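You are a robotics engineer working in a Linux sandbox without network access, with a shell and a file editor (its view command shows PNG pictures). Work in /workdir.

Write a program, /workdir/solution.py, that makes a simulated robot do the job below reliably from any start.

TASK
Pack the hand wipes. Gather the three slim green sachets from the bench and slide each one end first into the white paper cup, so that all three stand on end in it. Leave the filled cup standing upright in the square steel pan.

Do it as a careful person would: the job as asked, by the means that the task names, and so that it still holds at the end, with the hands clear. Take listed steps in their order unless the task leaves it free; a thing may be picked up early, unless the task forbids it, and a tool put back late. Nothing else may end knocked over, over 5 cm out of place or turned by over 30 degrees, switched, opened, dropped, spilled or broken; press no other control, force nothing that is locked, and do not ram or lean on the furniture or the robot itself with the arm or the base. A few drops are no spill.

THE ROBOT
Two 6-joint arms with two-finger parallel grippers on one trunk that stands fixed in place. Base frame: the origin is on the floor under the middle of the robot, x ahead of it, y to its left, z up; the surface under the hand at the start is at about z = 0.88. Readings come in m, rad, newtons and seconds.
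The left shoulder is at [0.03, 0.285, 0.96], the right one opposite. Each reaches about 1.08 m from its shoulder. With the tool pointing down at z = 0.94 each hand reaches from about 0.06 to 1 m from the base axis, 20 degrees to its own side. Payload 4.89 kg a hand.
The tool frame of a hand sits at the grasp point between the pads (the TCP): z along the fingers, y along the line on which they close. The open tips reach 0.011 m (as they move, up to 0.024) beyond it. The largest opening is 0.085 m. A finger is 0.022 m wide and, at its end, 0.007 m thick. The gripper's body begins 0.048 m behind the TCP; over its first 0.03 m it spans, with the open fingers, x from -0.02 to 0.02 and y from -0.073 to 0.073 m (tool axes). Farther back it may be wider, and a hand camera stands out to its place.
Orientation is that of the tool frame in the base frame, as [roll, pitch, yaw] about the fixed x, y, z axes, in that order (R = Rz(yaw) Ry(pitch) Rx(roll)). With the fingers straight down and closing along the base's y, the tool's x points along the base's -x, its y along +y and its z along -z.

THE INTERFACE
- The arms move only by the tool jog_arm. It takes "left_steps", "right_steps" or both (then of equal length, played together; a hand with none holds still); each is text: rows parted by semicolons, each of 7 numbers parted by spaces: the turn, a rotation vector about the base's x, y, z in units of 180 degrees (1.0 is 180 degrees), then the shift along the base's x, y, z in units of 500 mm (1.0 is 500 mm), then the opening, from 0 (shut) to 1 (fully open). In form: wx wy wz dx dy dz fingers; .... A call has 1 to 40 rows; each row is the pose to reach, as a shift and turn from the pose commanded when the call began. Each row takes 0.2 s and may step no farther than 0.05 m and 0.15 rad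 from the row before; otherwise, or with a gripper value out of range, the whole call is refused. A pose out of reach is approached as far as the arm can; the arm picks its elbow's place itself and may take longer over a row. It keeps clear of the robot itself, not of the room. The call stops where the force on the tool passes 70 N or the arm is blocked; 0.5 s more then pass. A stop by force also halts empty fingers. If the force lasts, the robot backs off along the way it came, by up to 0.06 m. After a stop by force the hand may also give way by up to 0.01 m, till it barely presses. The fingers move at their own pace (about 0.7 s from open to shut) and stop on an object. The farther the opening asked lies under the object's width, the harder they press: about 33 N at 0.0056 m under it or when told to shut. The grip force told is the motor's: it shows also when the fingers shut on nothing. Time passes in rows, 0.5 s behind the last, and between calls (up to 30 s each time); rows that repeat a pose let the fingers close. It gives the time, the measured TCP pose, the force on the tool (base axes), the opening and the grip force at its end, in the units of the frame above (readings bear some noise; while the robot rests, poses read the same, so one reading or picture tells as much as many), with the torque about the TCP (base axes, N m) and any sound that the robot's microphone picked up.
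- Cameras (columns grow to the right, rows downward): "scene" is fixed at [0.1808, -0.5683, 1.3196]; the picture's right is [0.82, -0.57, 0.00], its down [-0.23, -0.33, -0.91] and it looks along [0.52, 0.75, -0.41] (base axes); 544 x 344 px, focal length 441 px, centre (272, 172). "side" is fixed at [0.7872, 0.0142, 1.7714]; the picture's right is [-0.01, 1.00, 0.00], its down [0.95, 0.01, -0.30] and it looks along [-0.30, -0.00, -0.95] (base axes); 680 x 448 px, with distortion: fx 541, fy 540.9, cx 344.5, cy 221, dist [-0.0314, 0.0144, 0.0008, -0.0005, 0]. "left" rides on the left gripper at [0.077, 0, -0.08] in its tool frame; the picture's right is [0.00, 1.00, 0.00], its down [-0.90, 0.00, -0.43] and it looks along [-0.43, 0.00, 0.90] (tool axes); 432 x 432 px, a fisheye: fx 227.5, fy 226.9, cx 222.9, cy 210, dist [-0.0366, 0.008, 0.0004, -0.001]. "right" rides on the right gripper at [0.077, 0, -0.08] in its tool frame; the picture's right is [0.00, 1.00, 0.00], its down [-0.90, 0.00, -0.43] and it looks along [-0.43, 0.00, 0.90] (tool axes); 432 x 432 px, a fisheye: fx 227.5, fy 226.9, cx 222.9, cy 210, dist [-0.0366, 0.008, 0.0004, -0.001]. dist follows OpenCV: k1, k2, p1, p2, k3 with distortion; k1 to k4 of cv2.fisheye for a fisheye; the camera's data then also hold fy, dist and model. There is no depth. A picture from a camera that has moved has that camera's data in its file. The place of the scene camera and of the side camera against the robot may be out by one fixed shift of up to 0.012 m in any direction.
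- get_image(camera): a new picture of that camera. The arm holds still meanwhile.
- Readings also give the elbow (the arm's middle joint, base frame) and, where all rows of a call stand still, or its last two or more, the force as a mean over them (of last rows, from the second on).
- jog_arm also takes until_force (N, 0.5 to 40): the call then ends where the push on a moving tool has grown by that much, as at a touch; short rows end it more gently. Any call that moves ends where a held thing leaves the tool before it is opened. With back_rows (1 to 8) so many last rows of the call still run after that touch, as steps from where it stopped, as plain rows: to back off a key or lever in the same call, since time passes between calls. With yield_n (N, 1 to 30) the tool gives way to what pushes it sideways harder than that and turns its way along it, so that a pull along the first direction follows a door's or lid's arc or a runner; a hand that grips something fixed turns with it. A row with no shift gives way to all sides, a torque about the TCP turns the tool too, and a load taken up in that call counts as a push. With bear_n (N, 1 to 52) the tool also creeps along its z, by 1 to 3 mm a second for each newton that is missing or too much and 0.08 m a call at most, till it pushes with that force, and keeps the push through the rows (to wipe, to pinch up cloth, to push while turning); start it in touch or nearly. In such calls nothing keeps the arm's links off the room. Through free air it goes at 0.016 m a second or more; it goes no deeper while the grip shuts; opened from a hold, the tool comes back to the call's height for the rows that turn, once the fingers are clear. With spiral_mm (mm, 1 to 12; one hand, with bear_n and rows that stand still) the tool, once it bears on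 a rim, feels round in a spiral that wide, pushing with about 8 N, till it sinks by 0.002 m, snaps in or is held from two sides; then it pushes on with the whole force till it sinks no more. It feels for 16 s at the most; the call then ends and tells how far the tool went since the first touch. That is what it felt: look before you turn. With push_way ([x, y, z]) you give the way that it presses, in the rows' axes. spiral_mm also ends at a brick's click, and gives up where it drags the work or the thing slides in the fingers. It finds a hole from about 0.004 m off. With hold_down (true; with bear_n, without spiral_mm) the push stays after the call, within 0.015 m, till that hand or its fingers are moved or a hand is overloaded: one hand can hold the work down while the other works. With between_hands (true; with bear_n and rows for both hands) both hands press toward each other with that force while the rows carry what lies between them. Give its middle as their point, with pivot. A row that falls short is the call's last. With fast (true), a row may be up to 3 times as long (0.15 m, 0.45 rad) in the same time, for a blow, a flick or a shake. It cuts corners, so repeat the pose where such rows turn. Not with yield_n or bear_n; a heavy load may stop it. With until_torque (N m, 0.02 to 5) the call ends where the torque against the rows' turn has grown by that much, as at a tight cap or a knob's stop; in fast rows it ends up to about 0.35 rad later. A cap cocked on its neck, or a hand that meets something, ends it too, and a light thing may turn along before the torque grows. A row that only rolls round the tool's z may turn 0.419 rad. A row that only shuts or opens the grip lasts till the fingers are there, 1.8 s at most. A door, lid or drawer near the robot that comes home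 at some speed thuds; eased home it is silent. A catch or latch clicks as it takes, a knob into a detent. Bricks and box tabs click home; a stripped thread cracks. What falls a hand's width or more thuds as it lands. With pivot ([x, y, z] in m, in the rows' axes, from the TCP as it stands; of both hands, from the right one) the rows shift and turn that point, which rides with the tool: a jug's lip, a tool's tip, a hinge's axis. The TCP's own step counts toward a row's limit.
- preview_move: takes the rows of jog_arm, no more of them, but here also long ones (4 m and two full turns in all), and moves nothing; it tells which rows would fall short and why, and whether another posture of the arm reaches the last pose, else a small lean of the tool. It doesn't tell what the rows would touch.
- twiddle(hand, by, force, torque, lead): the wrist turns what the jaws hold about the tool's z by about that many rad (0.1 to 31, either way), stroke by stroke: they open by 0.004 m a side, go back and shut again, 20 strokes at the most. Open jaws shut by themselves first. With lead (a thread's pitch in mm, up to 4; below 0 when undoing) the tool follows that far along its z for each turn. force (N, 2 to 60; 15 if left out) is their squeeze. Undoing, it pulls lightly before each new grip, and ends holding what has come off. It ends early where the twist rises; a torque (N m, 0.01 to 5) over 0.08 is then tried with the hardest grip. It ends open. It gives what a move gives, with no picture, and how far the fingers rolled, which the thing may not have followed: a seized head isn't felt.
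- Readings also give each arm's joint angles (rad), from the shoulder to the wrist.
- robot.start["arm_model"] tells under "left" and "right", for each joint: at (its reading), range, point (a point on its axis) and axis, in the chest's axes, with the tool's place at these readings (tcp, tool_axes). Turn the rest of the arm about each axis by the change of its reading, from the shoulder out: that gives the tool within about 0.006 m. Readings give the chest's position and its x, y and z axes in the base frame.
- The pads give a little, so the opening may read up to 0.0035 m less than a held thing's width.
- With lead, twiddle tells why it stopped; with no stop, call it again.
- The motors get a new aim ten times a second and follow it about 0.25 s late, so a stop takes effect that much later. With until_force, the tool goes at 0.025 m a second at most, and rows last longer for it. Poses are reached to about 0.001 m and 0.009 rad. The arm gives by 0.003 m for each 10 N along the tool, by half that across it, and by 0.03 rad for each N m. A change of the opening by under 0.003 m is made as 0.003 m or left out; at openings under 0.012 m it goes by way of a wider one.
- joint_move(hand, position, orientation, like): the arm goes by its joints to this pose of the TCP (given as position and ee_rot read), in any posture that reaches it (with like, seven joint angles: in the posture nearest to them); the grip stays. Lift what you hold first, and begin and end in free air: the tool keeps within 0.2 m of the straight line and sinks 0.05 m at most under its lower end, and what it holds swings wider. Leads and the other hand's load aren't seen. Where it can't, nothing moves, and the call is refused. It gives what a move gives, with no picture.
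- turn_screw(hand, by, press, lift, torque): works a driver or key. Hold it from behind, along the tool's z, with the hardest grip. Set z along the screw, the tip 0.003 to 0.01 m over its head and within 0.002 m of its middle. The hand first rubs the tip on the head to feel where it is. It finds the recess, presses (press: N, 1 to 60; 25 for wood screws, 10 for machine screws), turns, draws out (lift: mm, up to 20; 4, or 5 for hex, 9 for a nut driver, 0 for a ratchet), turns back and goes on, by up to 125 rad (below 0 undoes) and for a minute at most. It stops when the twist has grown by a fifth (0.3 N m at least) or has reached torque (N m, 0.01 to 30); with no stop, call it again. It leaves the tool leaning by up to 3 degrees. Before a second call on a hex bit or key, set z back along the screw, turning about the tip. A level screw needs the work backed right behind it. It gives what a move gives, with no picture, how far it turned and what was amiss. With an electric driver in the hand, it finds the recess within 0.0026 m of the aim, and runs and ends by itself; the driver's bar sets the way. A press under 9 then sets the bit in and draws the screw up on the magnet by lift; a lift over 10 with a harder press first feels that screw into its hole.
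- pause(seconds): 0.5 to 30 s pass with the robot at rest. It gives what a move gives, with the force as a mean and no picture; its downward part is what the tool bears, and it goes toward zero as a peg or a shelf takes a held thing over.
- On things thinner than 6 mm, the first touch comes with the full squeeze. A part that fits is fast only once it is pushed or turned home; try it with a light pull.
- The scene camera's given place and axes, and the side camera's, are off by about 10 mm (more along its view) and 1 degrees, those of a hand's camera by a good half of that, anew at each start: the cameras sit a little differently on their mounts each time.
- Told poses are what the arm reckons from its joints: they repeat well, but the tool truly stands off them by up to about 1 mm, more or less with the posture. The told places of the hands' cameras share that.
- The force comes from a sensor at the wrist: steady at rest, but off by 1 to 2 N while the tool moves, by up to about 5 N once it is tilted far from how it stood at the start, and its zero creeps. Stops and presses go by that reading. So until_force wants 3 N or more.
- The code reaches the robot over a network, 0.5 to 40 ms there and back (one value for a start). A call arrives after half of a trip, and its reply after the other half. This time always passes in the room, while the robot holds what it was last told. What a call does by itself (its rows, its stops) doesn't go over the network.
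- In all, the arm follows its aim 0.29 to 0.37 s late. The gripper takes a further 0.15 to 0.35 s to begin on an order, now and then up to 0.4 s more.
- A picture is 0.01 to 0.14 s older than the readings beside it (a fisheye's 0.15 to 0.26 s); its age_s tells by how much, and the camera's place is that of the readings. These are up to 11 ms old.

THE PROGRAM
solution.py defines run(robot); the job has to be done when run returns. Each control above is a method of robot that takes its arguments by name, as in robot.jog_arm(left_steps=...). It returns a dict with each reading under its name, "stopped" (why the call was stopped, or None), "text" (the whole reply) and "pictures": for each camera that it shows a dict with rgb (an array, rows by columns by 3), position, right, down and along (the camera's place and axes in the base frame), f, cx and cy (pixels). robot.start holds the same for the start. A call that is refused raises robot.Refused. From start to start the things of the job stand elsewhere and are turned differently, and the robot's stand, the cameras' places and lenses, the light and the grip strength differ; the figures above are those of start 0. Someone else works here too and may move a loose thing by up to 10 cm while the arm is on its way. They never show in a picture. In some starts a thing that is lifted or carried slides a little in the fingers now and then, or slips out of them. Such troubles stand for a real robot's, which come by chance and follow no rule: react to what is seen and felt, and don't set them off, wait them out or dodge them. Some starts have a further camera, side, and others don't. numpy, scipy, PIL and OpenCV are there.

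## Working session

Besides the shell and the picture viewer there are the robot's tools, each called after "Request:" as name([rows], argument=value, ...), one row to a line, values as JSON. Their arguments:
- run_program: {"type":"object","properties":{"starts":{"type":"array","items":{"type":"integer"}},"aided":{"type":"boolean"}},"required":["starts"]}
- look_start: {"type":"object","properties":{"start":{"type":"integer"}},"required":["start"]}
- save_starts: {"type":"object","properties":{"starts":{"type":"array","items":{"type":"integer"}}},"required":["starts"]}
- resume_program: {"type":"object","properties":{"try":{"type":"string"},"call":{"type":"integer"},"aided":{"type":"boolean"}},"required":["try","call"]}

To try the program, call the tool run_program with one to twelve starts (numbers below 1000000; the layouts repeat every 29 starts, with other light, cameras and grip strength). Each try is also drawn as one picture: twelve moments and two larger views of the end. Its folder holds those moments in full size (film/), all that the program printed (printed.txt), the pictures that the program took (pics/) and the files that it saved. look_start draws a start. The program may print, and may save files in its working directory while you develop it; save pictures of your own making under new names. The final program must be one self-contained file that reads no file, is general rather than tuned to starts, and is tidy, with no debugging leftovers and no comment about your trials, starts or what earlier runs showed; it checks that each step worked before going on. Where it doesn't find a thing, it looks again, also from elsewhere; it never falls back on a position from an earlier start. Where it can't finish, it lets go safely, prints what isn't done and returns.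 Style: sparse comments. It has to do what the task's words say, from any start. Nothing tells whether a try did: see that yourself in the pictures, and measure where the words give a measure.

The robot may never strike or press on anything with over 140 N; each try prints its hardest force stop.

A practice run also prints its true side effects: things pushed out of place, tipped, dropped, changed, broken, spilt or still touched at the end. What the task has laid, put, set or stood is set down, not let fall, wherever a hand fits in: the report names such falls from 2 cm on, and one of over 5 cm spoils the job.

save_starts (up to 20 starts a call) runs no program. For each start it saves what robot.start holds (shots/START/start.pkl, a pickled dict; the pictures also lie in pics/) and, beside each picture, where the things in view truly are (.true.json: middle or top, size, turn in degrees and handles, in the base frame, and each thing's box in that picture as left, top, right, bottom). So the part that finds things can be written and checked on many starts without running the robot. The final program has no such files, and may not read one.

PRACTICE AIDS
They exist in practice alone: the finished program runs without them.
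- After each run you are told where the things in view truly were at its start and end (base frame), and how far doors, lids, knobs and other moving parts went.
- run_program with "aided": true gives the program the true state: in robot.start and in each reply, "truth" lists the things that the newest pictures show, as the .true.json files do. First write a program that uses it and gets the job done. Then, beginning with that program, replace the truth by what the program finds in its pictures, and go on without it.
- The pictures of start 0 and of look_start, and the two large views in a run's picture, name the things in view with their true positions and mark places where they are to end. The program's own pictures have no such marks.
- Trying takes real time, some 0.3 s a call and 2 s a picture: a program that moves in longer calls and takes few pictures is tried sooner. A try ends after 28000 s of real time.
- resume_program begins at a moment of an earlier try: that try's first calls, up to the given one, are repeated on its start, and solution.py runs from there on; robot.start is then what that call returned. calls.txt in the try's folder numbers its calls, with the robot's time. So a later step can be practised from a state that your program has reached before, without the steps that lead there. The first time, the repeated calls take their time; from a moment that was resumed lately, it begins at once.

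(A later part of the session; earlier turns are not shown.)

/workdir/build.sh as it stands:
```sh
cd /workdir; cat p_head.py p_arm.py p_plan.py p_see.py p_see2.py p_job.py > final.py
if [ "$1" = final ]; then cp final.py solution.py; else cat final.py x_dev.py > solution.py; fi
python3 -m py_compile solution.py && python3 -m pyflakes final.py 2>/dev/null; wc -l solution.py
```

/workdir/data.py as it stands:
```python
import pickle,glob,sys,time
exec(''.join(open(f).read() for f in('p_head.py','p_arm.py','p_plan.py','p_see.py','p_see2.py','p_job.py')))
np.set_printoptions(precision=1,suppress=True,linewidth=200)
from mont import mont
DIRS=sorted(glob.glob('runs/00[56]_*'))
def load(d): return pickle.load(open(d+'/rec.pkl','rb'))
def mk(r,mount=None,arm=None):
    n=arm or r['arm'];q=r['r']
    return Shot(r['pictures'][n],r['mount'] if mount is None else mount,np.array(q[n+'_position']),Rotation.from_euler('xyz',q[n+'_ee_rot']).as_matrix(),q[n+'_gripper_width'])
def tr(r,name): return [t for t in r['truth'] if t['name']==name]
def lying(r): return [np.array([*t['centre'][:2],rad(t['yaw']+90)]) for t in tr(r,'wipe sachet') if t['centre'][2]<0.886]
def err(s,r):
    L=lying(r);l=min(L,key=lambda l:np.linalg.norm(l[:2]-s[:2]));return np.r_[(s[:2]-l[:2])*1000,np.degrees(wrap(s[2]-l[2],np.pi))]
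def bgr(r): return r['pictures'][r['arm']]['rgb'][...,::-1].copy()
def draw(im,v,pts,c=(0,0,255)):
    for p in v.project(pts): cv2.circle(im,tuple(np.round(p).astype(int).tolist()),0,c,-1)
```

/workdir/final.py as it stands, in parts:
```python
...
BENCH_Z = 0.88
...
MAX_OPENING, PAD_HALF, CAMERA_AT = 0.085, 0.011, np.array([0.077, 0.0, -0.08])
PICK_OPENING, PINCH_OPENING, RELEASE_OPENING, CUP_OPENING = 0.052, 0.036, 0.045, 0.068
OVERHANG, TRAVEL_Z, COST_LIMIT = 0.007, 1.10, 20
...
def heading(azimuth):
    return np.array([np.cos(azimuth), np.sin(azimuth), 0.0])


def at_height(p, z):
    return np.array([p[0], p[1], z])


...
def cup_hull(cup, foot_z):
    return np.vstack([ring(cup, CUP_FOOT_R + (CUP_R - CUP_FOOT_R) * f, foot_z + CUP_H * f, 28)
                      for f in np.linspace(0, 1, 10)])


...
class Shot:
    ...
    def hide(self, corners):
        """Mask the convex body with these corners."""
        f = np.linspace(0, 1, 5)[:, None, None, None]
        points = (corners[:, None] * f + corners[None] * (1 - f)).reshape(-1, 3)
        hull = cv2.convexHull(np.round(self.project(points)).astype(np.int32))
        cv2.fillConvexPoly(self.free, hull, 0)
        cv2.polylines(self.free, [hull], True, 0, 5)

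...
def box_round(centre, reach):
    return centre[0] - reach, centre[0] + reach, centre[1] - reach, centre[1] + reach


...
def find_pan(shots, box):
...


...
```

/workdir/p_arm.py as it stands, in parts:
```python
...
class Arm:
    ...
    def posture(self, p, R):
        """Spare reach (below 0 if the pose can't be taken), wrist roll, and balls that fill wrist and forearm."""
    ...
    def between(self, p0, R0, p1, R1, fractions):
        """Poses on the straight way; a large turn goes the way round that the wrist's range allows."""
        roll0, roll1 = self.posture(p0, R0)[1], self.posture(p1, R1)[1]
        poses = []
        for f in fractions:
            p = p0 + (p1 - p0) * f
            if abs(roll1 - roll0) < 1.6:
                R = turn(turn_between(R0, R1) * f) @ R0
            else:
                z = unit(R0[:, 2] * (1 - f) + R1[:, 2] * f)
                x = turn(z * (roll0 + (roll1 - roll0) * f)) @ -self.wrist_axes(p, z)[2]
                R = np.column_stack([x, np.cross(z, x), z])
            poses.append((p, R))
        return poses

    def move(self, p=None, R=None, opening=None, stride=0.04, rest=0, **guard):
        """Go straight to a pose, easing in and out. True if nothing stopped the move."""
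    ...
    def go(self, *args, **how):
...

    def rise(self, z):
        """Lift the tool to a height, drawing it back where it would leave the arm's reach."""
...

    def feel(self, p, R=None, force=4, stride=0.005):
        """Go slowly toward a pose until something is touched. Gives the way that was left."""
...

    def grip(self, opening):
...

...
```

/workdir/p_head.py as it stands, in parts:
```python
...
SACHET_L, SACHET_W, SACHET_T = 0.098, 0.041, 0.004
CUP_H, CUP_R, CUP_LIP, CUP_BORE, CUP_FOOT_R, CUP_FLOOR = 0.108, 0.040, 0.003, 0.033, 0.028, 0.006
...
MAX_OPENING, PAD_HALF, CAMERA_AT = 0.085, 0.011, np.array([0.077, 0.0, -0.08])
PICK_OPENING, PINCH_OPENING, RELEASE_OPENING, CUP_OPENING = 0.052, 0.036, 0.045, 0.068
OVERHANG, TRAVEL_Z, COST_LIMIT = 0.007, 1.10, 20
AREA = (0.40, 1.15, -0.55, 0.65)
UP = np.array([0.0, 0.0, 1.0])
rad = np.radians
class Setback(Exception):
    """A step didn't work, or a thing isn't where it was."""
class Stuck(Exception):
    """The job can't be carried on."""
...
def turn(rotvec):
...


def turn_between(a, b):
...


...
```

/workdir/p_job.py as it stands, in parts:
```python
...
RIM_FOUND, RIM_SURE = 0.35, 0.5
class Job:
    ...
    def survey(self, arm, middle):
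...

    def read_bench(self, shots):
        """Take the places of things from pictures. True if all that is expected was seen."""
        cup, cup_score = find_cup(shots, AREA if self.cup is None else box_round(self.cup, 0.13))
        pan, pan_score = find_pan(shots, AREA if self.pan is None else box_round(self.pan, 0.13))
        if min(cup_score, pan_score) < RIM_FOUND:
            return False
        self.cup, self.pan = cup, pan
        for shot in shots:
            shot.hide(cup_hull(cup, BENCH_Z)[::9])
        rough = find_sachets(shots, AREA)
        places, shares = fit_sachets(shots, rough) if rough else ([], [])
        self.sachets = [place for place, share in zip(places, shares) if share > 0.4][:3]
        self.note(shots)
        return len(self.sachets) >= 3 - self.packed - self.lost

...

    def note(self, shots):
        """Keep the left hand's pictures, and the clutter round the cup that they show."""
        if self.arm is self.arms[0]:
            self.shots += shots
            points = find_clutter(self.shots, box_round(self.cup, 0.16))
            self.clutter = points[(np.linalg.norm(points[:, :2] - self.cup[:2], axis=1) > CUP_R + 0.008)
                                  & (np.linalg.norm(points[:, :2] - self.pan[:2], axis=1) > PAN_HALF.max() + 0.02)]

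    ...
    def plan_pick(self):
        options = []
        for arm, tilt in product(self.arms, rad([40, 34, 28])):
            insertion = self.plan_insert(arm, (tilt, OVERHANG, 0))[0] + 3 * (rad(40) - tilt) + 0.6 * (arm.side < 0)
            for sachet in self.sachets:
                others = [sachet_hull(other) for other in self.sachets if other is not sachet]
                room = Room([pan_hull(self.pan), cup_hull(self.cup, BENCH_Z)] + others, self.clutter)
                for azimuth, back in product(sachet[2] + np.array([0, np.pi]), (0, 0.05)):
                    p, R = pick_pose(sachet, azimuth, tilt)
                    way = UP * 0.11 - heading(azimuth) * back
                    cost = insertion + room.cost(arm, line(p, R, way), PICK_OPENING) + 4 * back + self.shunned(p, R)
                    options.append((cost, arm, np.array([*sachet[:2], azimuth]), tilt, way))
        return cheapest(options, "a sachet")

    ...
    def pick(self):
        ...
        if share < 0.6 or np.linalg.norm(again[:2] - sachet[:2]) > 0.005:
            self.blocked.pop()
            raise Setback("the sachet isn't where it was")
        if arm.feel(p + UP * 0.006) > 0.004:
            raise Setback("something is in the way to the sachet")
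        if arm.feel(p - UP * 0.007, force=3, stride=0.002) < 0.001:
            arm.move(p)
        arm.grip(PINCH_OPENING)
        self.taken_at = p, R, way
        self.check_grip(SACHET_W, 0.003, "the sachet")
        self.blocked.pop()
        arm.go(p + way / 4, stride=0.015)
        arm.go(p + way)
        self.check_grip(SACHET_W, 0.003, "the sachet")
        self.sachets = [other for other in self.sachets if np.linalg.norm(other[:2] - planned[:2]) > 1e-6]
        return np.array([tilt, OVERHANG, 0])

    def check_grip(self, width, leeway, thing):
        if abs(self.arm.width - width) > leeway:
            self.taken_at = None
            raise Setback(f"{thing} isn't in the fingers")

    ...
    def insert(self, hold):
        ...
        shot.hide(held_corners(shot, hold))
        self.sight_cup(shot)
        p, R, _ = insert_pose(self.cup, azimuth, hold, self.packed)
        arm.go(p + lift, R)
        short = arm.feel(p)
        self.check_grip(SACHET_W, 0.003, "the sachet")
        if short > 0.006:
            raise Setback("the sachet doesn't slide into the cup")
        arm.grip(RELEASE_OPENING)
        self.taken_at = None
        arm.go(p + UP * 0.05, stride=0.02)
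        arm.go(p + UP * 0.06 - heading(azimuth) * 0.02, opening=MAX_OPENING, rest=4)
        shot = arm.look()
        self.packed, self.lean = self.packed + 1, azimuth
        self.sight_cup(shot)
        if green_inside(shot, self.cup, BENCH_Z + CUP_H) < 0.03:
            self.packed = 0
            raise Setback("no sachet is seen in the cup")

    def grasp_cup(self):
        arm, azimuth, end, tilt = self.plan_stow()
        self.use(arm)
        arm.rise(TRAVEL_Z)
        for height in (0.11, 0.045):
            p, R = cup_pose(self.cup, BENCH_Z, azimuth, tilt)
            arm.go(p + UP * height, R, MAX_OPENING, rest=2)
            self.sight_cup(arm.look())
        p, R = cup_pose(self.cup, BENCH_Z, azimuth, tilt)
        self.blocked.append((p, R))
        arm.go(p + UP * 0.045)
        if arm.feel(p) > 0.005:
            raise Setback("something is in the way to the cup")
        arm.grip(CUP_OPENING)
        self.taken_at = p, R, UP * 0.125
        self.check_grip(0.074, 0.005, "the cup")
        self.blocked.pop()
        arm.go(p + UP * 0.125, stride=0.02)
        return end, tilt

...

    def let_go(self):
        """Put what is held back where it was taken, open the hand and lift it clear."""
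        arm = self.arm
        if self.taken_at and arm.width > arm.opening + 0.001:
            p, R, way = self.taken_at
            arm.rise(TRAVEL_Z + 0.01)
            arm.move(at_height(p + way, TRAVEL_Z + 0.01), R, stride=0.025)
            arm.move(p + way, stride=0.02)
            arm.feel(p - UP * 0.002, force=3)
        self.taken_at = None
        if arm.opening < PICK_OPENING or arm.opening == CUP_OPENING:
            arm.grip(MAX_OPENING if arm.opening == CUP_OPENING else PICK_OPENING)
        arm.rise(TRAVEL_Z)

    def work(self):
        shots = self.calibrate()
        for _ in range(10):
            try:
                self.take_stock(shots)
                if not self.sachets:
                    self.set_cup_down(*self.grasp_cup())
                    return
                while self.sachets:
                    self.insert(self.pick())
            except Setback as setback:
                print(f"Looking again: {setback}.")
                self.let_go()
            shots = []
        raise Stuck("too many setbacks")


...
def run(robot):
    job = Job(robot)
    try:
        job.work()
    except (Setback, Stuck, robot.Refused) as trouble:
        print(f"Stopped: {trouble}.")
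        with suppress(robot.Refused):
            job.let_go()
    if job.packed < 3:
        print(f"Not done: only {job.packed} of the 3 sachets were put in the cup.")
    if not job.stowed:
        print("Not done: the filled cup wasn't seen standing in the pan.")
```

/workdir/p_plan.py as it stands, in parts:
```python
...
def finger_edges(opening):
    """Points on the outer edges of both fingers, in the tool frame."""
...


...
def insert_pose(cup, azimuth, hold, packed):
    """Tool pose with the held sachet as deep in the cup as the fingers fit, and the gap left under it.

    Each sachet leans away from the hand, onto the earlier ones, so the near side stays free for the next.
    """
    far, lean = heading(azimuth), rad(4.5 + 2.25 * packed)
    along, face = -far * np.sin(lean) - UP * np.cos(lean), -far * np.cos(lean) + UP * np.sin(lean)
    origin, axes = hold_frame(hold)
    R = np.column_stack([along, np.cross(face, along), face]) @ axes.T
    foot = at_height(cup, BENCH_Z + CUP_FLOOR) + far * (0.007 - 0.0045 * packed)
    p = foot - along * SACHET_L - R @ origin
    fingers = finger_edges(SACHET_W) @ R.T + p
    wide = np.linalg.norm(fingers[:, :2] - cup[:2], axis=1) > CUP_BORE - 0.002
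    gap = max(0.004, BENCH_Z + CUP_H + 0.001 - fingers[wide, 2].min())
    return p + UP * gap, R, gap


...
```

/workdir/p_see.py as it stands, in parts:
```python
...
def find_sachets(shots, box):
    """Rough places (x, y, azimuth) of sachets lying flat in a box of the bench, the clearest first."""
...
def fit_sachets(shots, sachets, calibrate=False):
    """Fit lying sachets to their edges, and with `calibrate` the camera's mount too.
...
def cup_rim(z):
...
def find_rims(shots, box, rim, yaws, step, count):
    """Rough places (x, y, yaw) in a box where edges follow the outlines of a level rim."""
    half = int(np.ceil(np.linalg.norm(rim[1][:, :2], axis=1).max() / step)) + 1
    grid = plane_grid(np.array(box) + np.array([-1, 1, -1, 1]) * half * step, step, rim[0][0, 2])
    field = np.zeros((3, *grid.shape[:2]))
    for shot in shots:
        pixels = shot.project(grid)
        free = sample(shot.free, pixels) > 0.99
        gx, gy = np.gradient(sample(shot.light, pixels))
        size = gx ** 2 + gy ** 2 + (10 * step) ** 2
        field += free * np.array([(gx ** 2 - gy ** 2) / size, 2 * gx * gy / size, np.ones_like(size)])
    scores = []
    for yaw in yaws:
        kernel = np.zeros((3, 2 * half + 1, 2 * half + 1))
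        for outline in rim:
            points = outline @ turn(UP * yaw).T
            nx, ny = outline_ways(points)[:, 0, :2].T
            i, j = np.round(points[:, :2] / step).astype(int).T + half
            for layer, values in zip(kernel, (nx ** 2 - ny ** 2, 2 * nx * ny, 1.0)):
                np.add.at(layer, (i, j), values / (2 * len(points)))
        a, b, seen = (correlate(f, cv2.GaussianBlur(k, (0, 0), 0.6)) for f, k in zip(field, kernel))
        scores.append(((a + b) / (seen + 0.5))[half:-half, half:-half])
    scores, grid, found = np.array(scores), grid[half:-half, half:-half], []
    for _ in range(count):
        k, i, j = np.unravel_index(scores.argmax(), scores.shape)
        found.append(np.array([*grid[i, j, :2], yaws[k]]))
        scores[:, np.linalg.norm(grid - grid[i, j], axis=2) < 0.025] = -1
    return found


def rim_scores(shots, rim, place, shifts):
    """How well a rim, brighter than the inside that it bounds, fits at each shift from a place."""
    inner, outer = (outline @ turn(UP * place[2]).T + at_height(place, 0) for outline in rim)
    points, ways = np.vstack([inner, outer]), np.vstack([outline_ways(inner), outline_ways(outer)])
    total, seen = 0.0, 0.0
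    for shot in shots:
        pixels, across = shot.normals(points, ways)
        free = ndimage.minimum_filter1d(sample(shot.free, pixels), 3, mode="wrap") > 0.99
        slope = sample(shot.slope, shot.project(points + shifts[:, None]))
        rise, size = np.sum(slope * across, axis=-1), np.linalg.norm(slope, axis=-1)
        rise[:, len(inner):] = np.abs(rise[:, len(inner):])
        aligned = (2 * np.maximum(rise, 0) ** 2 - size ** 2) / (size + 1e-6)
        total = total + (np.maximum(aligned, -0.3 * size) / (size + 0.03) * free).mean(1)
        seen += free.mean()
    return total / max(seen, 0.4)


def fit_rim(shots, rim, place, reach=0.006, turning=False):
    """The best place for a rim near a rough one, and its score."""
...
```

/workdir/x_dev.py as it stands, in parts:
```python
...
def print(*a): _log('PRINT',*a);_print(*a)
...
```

```bash
cd /workdir && python3 - <<'EOF'
s=open('p_arm.py').read()
s=s.replace('''        poses = []
        for f in fractions:
            p = p0 + (p1 - p0) * f
            if abs(roll1 - roll0) < 1.6:
''','''        halfway = self.posture((p0 + p1) / 2, turn(turn_between(R0, R1) / 2) @ R0)[1]
        direct = abs(roll1 - roll0) < 2 and abs(halfway - (roll0 + roll1) / 2) < 0.7
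        poses = []
        for f in fractions:
            p = p0 + (p1 - p0) * f
            if direct:
''')
open('p_arm.py','w').write(s)
s=open('p_see.py').read()
s=s.replace("return total / max(seen, 0.4)","return total / max(seen, 0.4 * len(shots))").replace("(a + b) / (seen + 0.5)","(a + b) / np.maximum(seen, 0.45 * len(shots))")
open('p_see.py','w').write(s)
s=open('p_head.py').read()
s=s.replace("0.052, 0.036, 0.045, 0.068","0.052, 0.036, 0.044, 0.068")
open('p_head.py','w').write(s)
s=open('p_plan.py').read()
s=s.replace("finger_edges(SACHET_W) @ R.T + p","finger_edges(RELEASE_OPENING) @ R.T + p").replace("> CUP_BORE - 0.002","> CUP_BORE - 0.0015")
open('p_plan.py','w').write(s)
s=open('p_job.py').read()
s=s.replace('''        arm.grip(RELEASE_OPENING)
        self.taken_at = None
        arm.go(p + UP * 0.05, stride=0.02)
''','''        arm.grip(RELEASE_OPENING)
        # Narrow the fingers again before they rise, or they may carry the cup along by its mouth.
        arm.go(arm.goal_p + UP * 0.004)
        arm.grip(PINCH_OPENING - 0.004)
        if arm.width > PINCH_OPENING:
            raise Setback("the sachet doesn't sink into the cup")
        self.taken_at = None
        arm.go(p + UP * 0.05, stride=0.015)
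''')
s=s.replace('''            arm.feel(p - UP * 0.002, force=3)
''','''            if arm.feel(p - UP * 0.002, force=3) > 0.025:
                raise Stuck("what the hand holds can't be put back")
''')
s=s.replace("with suppress(robot.Refused):","with suppress(Stuck, robot.Refused):")
open('p_job.py','w').write(s)
EOF
cat > t13.py <<'EOF'
exec(open('data.py').read())
for t in(28,34,40,45): print(t,[round(insert_pose(np.array([.8,0,0]),0,(rad(t),.007,0),k)[2]*1000,1) for k in range(3)])
for d in sorted(glob.glob('runs/00[89]_*')):
    R=load(d);out=[]
    for rr in(R[8:14],R[2:8]):
        V=[mk(r,R[14]['mount'] if r['arm']=='left' else None) for r in rr]
        if rr[0]['arm']=='right':
            m=np.zeros(6);V=[mk(r,m) for r in rr]
            for _ in range(2): fit_sachets(V,find_sachets(V,AREA)[:3],True)
        rim=cup_rim(.988)
        C=sorted([fit_rim(V,rim,c) for c in find_rims(V,AREA,rim,[0],0.002,4)],key=lambda f:-f[1])
        out+=['%s %.2f'%((c[:2]*100).round().astype(int),s) for c,s in C[:2]]
        p,s=find_pan(V,AREA);out+=['P%s %.2f ||'%((p[:2]*100).round().astype(int),s)]
    print(d[14:],*out)
EOF
timeout 550 python3 t13.py
```

```text
28 [np.float64(22.0), np.float64(22.5), np.float64(23.2)]
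34 [np.float64(20.5), np.float64(21.2), np.float64(20.8)]
40 [np.float64(17.9), np.float64(18.7), np.float64(19.7)]
45 [np.float64(17.1), np.float64(16.5), np.float64(17.6)]
100 [80 16] 0.54 [ 87 -47] 0.19 P[72 41] 0.62 || [80 16] 0.47 [ 87 -48] 0.26 P[108  29] 0.32 ||
108 [84 12] 0.54 [61 11] 0.26 P[62 17] 0.65 || [84 12] 0.47 [61 10] 0.27 P[62 16] 0.78 ||
118 [99  7] 0.45 [68 31] 0.26 P[73 29] 0.69 || [99  7] 0.35 [ 92 -53] 0.28 P[73 29] 0.43 ||
119 [84 27] 0.50 [73 40] 0.30 P[78 43] 0.62 || [84 27] 0.37 [ 87 -48] 0.29 P[108  29] 0.30 ||
120 [81  4] 0.52 [ 86 -47] 0.23 P[72 28] 0.70 || [81  4] 0.50 [ 87 -48] 0.31 P[72 28] 0.43 ||
121 [78  2] 0.45 [59 26] 0.26 P[63 30] 0.69 || [78  2] 0.50 [110  -9] 0.10 P[63 30] 0.34 ||
122 [79 -9] 0.60 [ 86 -51] 0.24 P[73 36] 0.63 || [79 -9] 0.55 [ 87 -53] 0.30 P[108  24] 0.29 ||
123 [80 -8] 0.59 [ 87 -51] 0.17 P[64 27] 0.73 || [80 -8] 0.57 [ 87 -53] 0.31 P[64 27] 0.41 ||
124 [92 -2] 0.43 [99 11] 0.24 P[63 29] 0.58 || [93 -2] 0.35 [60  8] 0.14 P[108  19] 0.26 ||
125 [86  3] 0.51 [ 86 -46] 0.15 P[72 35] 0.62 || [86  3] 0.49 [ 87 -48] 0.28 P[73 35] 0.40 ||
126 [78 -6] 0.55 [ 81 -46] 0.29 P[65 47] 0.56 || [78 -6] 0.53 [ 82 -48] 0.27 P[105 -55] 0.16 ||
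127 [89  0] 0.43 [99 16] 0.19 P[79 32] 0.56 || [89  0] 0.43 [ 87 -53] 0.27 P[79 32] 0.42 ||
128 [81 16] 0.53 [ 82 -46] 0.14 P[65 26] 0.63 || [81 17] 0.43 [ 82 -48] 0.26 P[65 26] 0.64 ||
147 [99  7] 0.43 [68 31] 0.27 P[73 30] 0.70 || [99  7] 0.34 [ 92 -53] 0.28 P[73 30] 0.39 ||
```

```bash
cd /workdir && python3 - <<'EOF'
s=open('p_job.py').read()
old=s[s.index("    def read_bench(self, shots):"):s.index("    def note(self, shots):")]
s=s.replace(old,'''    def read_bench(self, shots, missing):
        """Take the places of the missing things from pictures. Gives those that are still missing."""
        missing = set(missing)
        for name, find, least in (("cup", find_cup, RIM_FOUND), ("pan", find_pan, RIM_SURE)):
            if name in missing:
                last = getattr(self, name)
                place, score = find(shots, AREA if last is None else box_round(last, 0.15))
                if score > least:
                    setattr(self, name, place)
                    missing.remove(name)
        if "cup" not in missing:
            for shot in shots:
                shot.hide(cup_hull(self.cup, BENCH_Z)[::9])
        rough = find_sachets(shots, AREA)
        for place, share in zip(*fit_sachets(shots, rough)) if rough else ():
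            if share > 0.4 and all(np.linalg.norm(place[:2] - other[:2]) > 0.02 for other in self.sachets):
                self.sachets.append(place)
        if len(self.sachets) >= 3 - self.packed - self.lost:
            missing.discard("sachets")
        self.note(shots)
        return missing

    def take_stock(self, shots):
        """Bring the places of things up to date, from more and more viewpoints until all are seen."""
        self.sachets, missing = [], {"cup", "pan", "sachets"}
        if shots:
            missing = self.read_bench(shots, missing)
        for ahead, arm in product((0, 0.15), self.arms):
            if missing:
                missing = self.read_bench(self.survey(arm, self.middle + heading(0) * ahead), missing)
        if missing & {"cup", "pan"}:
            raise Stuck(f"no {' or '.join(sorted(missing - {'sachets'}))} is seen standing on the bench")
        self.lost = max(0, 3 - self.packed - len(self.sachets))

''')
s=s.replace('''        if self.arm is self.arms[0]:
            self.shots += shots
            points''','''        self.shots += shots if self.arm is self.arms[0] else []
        if self.cup is not None and self.pan is not None:
            points''')
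s=s.replace("rad([40, 34, 28])","rad([43, 38, 32])").replace("3 * (rad(40) - tilt)","4 * (rad(43) - tilt)")
s=s.replace('''        if abs(self.arm.width - width) > leeway:
            self.taken_at = None
''','''        if abs(self.arm.width - width) > leeway:
''')
s=s.replace("arm.go(arm.goal_p + UP * 0.004)","arm.go(arm.goal_p + UP * 0.005)")
old=s[s.index("    def let_go(self):"):s.index("    def work(self):")]
s=s.replace(old,'''    def let_go(self):
        """Put what is held back where it was taken, and lift the hand clear."""
        arm = self.arm
        if self.taken_at and arm.width > arm.opening + 0.001:
            p, R, way, opening = self.taken_at
            if np.linalg.norm(at_height(arm.p - p, 0)) > 0.01:
                arm.rise(TRAVEL_Z + 0.01)
                arm.move(at_height(p + way, TRAVEL_Z + 0.01), R, stride=0.025)
                arm.move(p + way, stride=0.02)
            if arm.feel(p - UP * 0.002, force=3) > 0.025:
                raise Stuck("what the hand holds can't be put back")
            arm.grip(opening)
            arm.move(p + way, stride=0.02)
        self.taken_at = None
        arm.rise(TRAVEL_Z)

''')
s=s.replace("self.taken_at = p, R, way\n","self.taken_at = p, R, way, PICK_OPENING\n").replace("self.taken_at = p, R, UP * 0.125\n","self.taken_at = p, R, UP * 0.125, MAX_OPENING\n")
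open('p_job.py','w').write(s)
EOF
sh build.sh
```

```text
1093 solution.py
```

Request:
run_program(starts=[121,124,125,128,129,130,131,132])

```text
start 121: the program ran to its end; ended at 445 s after 215 calls; force stops 0; side effects: none; picture: runs/010_start121/film.png
truly, at the start (base frame, m): wipe sachet middle [0.581, -0.22, 0.882], turned -90.0 degrees; wipes cup top [0.779, 0.022, 0.886], turned -46.0 degrees; wipe sachet middle [0.581, -0.04, 0.882], turned -90.0 degrees; wipe sachet middle [0.581, -0.13, 0.882], turned -90.0 degrees; paper cup middle [0.779, 0.022, 0.934], turned -46.0 degrees; steel pan top [0.632, 0.296, 0.884], turned 174.0 degrees; steel food pan middle [0.632, 0.296, 0.93], turned 174.0 degrees; dinner plate middle [0.895, -0.38, 0.892], turned -90.0 degrees; supplies cabinet drawer middle [0.737, -0.315, 0.744], slid to 0.0 (shut 0.0, open 0.475); fork middle [0.942, -0.188, 0.883], turned -88.0 degrees; fork middle [0.95, -0.222, 0.883], turned -93.0 degrees; mug middle [0.82, -0.6, 0.927], turned -130.0 degrees
truly, at the end (base frame, m): wipe sachet middle [0.641, 0.301, 0.938], turned 129.0 degrees; wipes cup top [0.633, 0.297, 0.89], turned -5.0 degrees; wipe sachet middle [0.637, 0.3, 0.938], turned 129.0 degrees; wipe sachet middle [0.643, 0.307, 0.938], turned 129.0 degrees; paper cup middle [0.633, 0.297, 0.938], turned -5.0 degrees; steel pan top [0.632, 0.296, 0.884], turned 174.0 degrees; steel food pan middle [0.632, 0.296, 0.93], turned 174.0 degrees; dish brush middle [0.615, -0.67, 0.9], turned -90.0 degrees; top utensil cabinet drawer middle [0.738, 0.215, 0.749], slid to 0.0 (shut 0.0, open 0.475)
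truly, parts that move: supplies cabinet drawer slides from 0 (shut) to 475 (open) mm: 0 at the start, 0 to 0 on the way, 0 at the end; top utensil cabinet drawer slides from 0 (shut) to 475 (open) mm: 0 at the start, 0 to 0 on the way, 0 at the end; second utensil cabinet drawer slides from 0 (shut) to 475 (open) mm: 0 at the start, 0 to 0 on the way, 0 at the end
Looking again: the sachet doesn't sink into the cup.
Looking again: the sachet doesn't sink into the cup.

start 124: the program ran to its end; ended at 270 s after 132 calls; force stops 0; side effects: none; picture: runs/010_start124/film.png
truly, at the start (base frame, m): wipe sachet middle [0.631, -0.22, 0.882], turned -90.0 degrees; wipes cup top [0.923, -0.019, 0.886], turned -99.0 degrees; wipe sachet middle [0.631, -0.04, 0.882], turned -90.0 degrees; wipe sachet middle [0.631, -0.13, 0.882], turned -90.0 degrees; paper cup middle [0.923, -0.019, 0.934], turned -99.0 degrees; steel pan top [0.634, 0.293, 0.884], turned -105.0 degrees; steel food pan middle [0.634, 0.293, 0.93], turned -105.0 degrees; supplies cabinet drawer middle [0.787, -0.315, 0.744], slid to 0.0 (shut 0.0, open 0.475); dinner plate middle [0.945, -0.38, 0.892], turned -90.0 degrees
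truly, at the end (base frame, m): wipe sachet middle [0.641, 0.296, 0.938], turned 94.0 degrees; wipes cup top [0.635, 0.293, 0.89], turned -98.0 degrees; wipe sachet middle [0.645, 0.297, 0.938], turned 94.0 degrees; wipe sachet middle [0.65, 0.293, 0.938], turned 94.0 degrees; paper cup middle [0.635, 0.293, 0.938], turned -98.0 degrees; steel pan top [0.634, 0.293, 0.884], turned -105.0 degrees; steel food pan middle [0.634, 0.293, 0.93], turned -105.0 degrees; dish brush middle [0.665, -0.67, 0.9], turned -90.0 degrees
truly, parts that move: supplies cabinet drawer slides from 0 (shut) to 475 (open) mm: 0 at the start, 0 to 0 on the way, 0 at the end; top utensil cabinet drawer slides from 0 (shut) to 475 (open) mm: 0 at the start, 0 to 0 on the way, 0 at the end; spray bottle trigger turns from 0 (shut) to 20 (open) degrees: -0 at the start, -0 to -0 on the way, -0 at the end; second utensil cabinet drawer slides from 0 (shut) to 475 (open) mm: 0 at the start, 0 to 0 on the way, 0 at the end

start 125: the program ran to its end; ended at 274 s after 134 calls; force stops 0; side effects: none; picture: runs/010_start125/film.png
truly, at the start (base frame, m): wipe sachet middle [0.631, -0.12, 0.882], turned -90.0 degrees; wipes cup top [0.858, 0.029, 0.886], turned -25.0 degrees; wipe sachet middle [0.631, 0.06, 0.882], turned -90.0 degrees; wipe sachet middle [0.631, -0.03, 0.882], turned -90.0 degrees; paper cup middle [0.858, 0.029, 0.934], turned -25.0 degrees; steel pan top [0.727, 0.35, 0.884], turned -63.0 degrees; steel food pan middle [0.727, 0.35, 0.93], turned -63.0 degrees
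truly, at the end (base frame, m): wipe sachet middle [0.73, 0.358, 0.938], turned 122.0 degrees; wipes cup top [0.727, 0.352, 0.89], turned -6.0 degrees; wipe sachet middle [0.734, 0.36, 0.938], turned 122.0 degrees; wipe sachet middle [0.739, 0.36, 0.939], turned 122.0 degrees; paper cup middle [0.727, 0.352, 0.938], turned -6.0 degrees; steel pan top [0.727, 0.35, 0.884], turned -63.0 degrees; steel food pan middle [0.727, 0.35, 0.93], turned -63.0 degrees; dish brush middle [0.665, -0.57, 0.9], turned -90.0 degrees; top utensil cabinet drawer middle [0.788, 0.315, 0.749], slid to 0.0 (shut 0.0, open 0.475)
truly, parts that move: dial turns from 0 (shut) to 355 (open) degrees: 0 at the start, 0 to 0 on the way, 0 at the end; supplies cabinet drawer slides from 0 (shut) to 475 (open) mm: 0 at the start, 0 to 0 on the way, 0 at the end; top utensil cabinet drawer slides from 0 (shut) to 475 (open) mm: 0 at the start, 0 to 0 on the way, 0 at the end; spray bottle trigger turns from 0 (shut) to 20 (open) degrees: -0 at the start, -0 to -0 on the way, -0 at the end; second utensil cabinet drawer slides from 0 (shut) to 475 (open) mm: 0 at the start, 0 to 0 on the way, 0 at the end

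start 128: the program ran to its end; ended at 351 s after 173 calls; force stops 0; side effects: none; picture: runs/010_start128/film.png
truly, at the start (base frame, m): wipe sachet middle [0.581, -0.12, 0.882], turned -90.0 degrees; wipes cup top [0.811, 0.163, 0.886], turned 62.0 degrees; wipe sachet middle [0.581, 0.06, 0.882], turned -90.0 degrees; wipe sachet middle [0.581, -0.03, 0.882], turned -90.0 degrees; paper cup middle [0.811, 0.163, 0.934], turned 62.0 degrees; steel pan top [0.649, 0.261, 0.884], turned -111.0 degrees; steel food pan middle [0.649, 0.261, 0.93], turned -111.0 degrees
truly, at the end (base frame, m): wipe sachet middle [0.66, 0.267, 0.938], turned 101.0 degrees; wipes cup top [0.649, 0.263, 0.89], turned 58.0 degrees; wipe sachet middle [0.655, 0.266, 0.938], turned 101.0 degrees; wipe sachet middle [0.665, 0.266, 0.939], turned 101.0 degrees; paper cup middle [0.649, 0.263, 0.938], turned 58.0 degrees; steel pan top [0.649, 0.261, 0.884], turned -111.0 degrees; steel food pan middle [0.649, 0.261, 0.93], turned -111.0 degrees; dish brush middle [0.615, -0.57, 0.9], turned -90.0 degrees; top utensil cabinet drawer middle [0.738, 0.315, 0.749], slid to 0.0 (shut 0.0, open 0.475)
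truly, parts that move: supplies cabinet drawer slides from 0 (shut) to 475 (open) mm: 0 at the start, 0 to 0 on the way, 0 at the end; top utensil cabinet drawer slides from 0 (shut) to 475 (open) mm: 0 at the start, 0 to 0 on the way, 0 at the end; second utensil cabinet drawer slides from 0 (shut) to 475 (open) mm: 0 at the start, 0 to 0 on the way, 0 at the end
Looking again: the sachet doesn't sink into the cup.

start 129: the program ran to its end; ended at 270 s after 133 calls; force stops 0; side effects: none; picture: runs/010_start129/film.png
truly, at the start (base frame, m): wipe sachet middle [0.631, -0.12, 0.882], turned -90.0 degrees; wipes cup top [0.797, 0.156, 0.886], turned -80.0 degrees; wipe sachet middle [0.631, 0.06, 0.882], turned -90.0 degrees; wipe sachet middle [0.631, -0.03, 0.882], turned -90.0 degrees; paper cup middle [0.797, 0.156, 0.934], turned -80.0 degrees; steel pan top [0.722, 0.41, 0.884], turned 73.0 degrees; steel food pan middle [0.722, 0.41, 0.93], turned 73.0 degrees
truly, at the end (base frame, m): wipe sachet middle [0.737, 0.411, 0.938], turned 97.0 degrees; wipes cup top [0.723, 0.409, 0.89], turned -80.0 degrees; wipe sachet middle [0.729, 0.409, 0.938], turned 97.0 degrees; wipe sachet middle [0.733, 0.41, 0.938], turned 97.0 degrees; paper cup middle [0.723, 0.409, 0.938], turned -80.0 degrees; steel pan top [0.722, 0.41, 0.884], turned 73.0 degrees; steel food pan middle [0.722, 0.41, 0.93], turned 73.0 degrees; dish brush middle [0.665, -0.57, 0.9], turned -90.0 degrees; top utensil cabinet drawer middle [0.788, 0.315, 0.749], slid to 0.0 (shut 0.0, open 0.475)
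truly, parts that move: supplies cabinet drawer slides from 0 (shut) to 475 (open) mm: 0 at the start, 0 to 0 on the way, 0 at the end; top utensil cabinet drawer slides from 0 (shut) to 475 (open) mm: 0 at the start, 0 to 0 on the way, 0 at the end; second utensil cabinet drawer slides from 0 (shut) to 475 (open) mm: 0 at the start, 0 to 0 on the way, 0 at the end

start 130: the program ran to its end; ended at 274 s after 134 calls; force stops 0; side effects: none; picture: runs/010_start130/film.png
truly, at the start (base frame, m): wipe sachet middle [0.681, -0.12, 0.882], turned -90.0 degrees; wipes cup top [0.851, 0.158, 0.886], turned -101.0 degrees; wipe sachet middle [0.681, 0.06, 0.882], turned -90.0 degrees; wipe sachet middle [0.681, -0.03, 0.882], turned -90.0 degrees; paper cup middle [0.851, 0.158, 0.934], turned -101.0 degrees; steel pan top [0.659, 0.292, 0.884], turned -11.0 degrees; steel food pan middle [0.659, 0.292, 0.93], turned -11.0 degrees
truly, at the end (base frame, m): wipe sachet middle [0.665, 0.293, 0.938], turned 130.0 degrees; wipes cup top [0.66, 0.291, 0.89], turned -68.0 degrees; wipe sachet middle [0.671, 0.299, 0.938], turned 130.0 degrees; wipe sachet middle [0.667, 0.297, 0.938], turned 130.0 degrees; paper cup middle [0.66, 0.291, 0.938], turned -68.0 degrees; steel pan top [0.659, 0.292, 0.884], turned -11.0 degrees; steel food pan middle [0.659, 0.292, 0.93], turned -11.0 degrees; dish brush middle [0.715, -0.57, 0.9], turned -90.0 degrees
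truly, parts that move: dial turns from 0 (shut) to 355 (open) degrees: 0 at the start, 0 to 0 on the way, 0 at the end; supplies cabinet drawer slides from 0 (shut) to 475 (open) mm: 0 at the start, 0 to 0 on the way, 0 at the end; top utensil cabinet drawer slides from 0 (shut) to 475 (open) mm: 0 at the start, 0 to 0 on the way, 0 at the end; second utensil cabinet drawer slides from 0 (shut) to 475 (open) mm: 0 at the start, 0 to 0 on the way, 0 at the end

start 131: the program ran to its end; ended at 268 s after 133 calls; force stops 0; side effects: none; picture: runs/010_start131/film.png
truly, at the start (base frame, m): wipe sachet middle [0.631, -0.17, 0.882], turned -90.0 degrees; wipes cup top [0.835, 0.161, 0.886], turned -124.0 degrees; wipe sachet middle [0.631, 0.01, 0.882], turned -90.0 degrees; wipe sachet middle [0.631, -0.08, 0.882], turned -90.0 degrees; paper cup middle [0.835, 0.161, 0.934], turned -124.0 degrees; steel pan top [0.596, 0.304, 0.884], turned 97.0 degrees; steel food pan middle [0.596, 0.304, 0.93], turned 97.0 degrees
truly, at the end (base frame, m): wipe sachet middle [0.602, 0.304, 0.938], turned 99.0 degrees; wipes cup top [0.595, 0.303, 0.89], turned -125.0 degrees; wipe sachet middle [0.61, 0.305, 0.939], turned 99.0 degrees; wipe sachet middle [0.607, 0.303, 0.939], turned 99.0 degrees; paper cup middle [0.595, 0.303, 0.938], turned -125.0 degrees; steel pan top [0.596, 0.304, 0.884], turned 97.0 degrees; steel food pan middle [0.596, 0.304, 0.93], turned 97.0 degrees; dish brush middle [0.665, -0.62, 0.9], turned -90.0 degrees
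truly, parts that move: supplies cabinet drawer slides from 0 (shut) to 475 (open) mm: 0 at the start, 0 to 0 on the way, 0 at the end; top utensil cabinet drawer slides from 0 (shut) to 475 (open) mm: 0 at the start, 0 to 0 on the way, 0 at the end; second utensil cabinet drawer slides from 0 (shut) to 475 (open) mm: 0 at the start, 0 to 0 on the way, 0 at the end

start 132: the program ran to its end; ended at 264 s after 132 calls; force stops 0; side effects: none; picture: runs/010_start132/film.png
truly, at the start (base frame, m): wipe sachet middle [0.631, -0.17, 0.882], turned -90.0 degrees; wipes cup top [0.933, -0.056, 0.886], turned -116.0 degrees; wipe sachet middle [0.631, 0.01, 0.882], turned -90.0 degrees; wipe sachet middle [0.631, -0.08, 0.882], turned -90.0 degrees; paper cup middle [0.933, -0.056, 0.934], turned -116.0 degrees; steel pan top [0.715, 0.403, 0.884], turned 164.0 degrees; steel food pan middle [0.715, 0.403, 0.93], turned 164.0 degrees
truly, at the end (base frame, m): wipe sachet middle [0.723, 0.398, 0.938], turned 51.0 degrees; wipes cup top [0.715, 0.404, 0.89], turned -116.0 degrees; wipe sachet middle [0.721, 0.401, 0.938], turned 51.0 degrees; wipe sachet middle [0.728, 0.397, 0.938], turned 51.0 degrees; paper cup middle [0.715, 0.404, 0.938], turned -116.0 degrees; steel pan top [0.715, 0.403, 0.884], turned 164.0 degrees; steel food pan middle [0.715, 0.403, 0.93], turned 164.0 degrees; side plate middle [0.915, 0.669, 0.909], turned -39.0 degrees; dish brush middle [0.665, -0.62, 0.9], turned -90.0 degrees; side plate middle [0.915, 0.67, 0.902], turned -56.0 degrees; side plate middle [0.915, 0.669, 0.896], turned -73.0 degrees; side plate middle [0.915, 0.67, 0.89], turned -90.0 degrees
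truly, parts that move: supplies cabinet drawer slides from 0 (shut) to 475 (open) mm: 0 at the start, 0 to 0 on the way, 0 at the end; top utensil cabinet drawer slides from 0 (shut) to 475 (open) mm: 0 at the start, 0 to 0 on the way, 0 at the end; spray bottle trigger turns from 0 (shut) to 20 (open) degrees: -0 at the start, -0 to -0 on the way, -0 at the end; second utensil cabinet drawer slides from 0 (shut) to 475 (open) mm: 0 at the start, 0 to 0 on the way, 0 at the end
```

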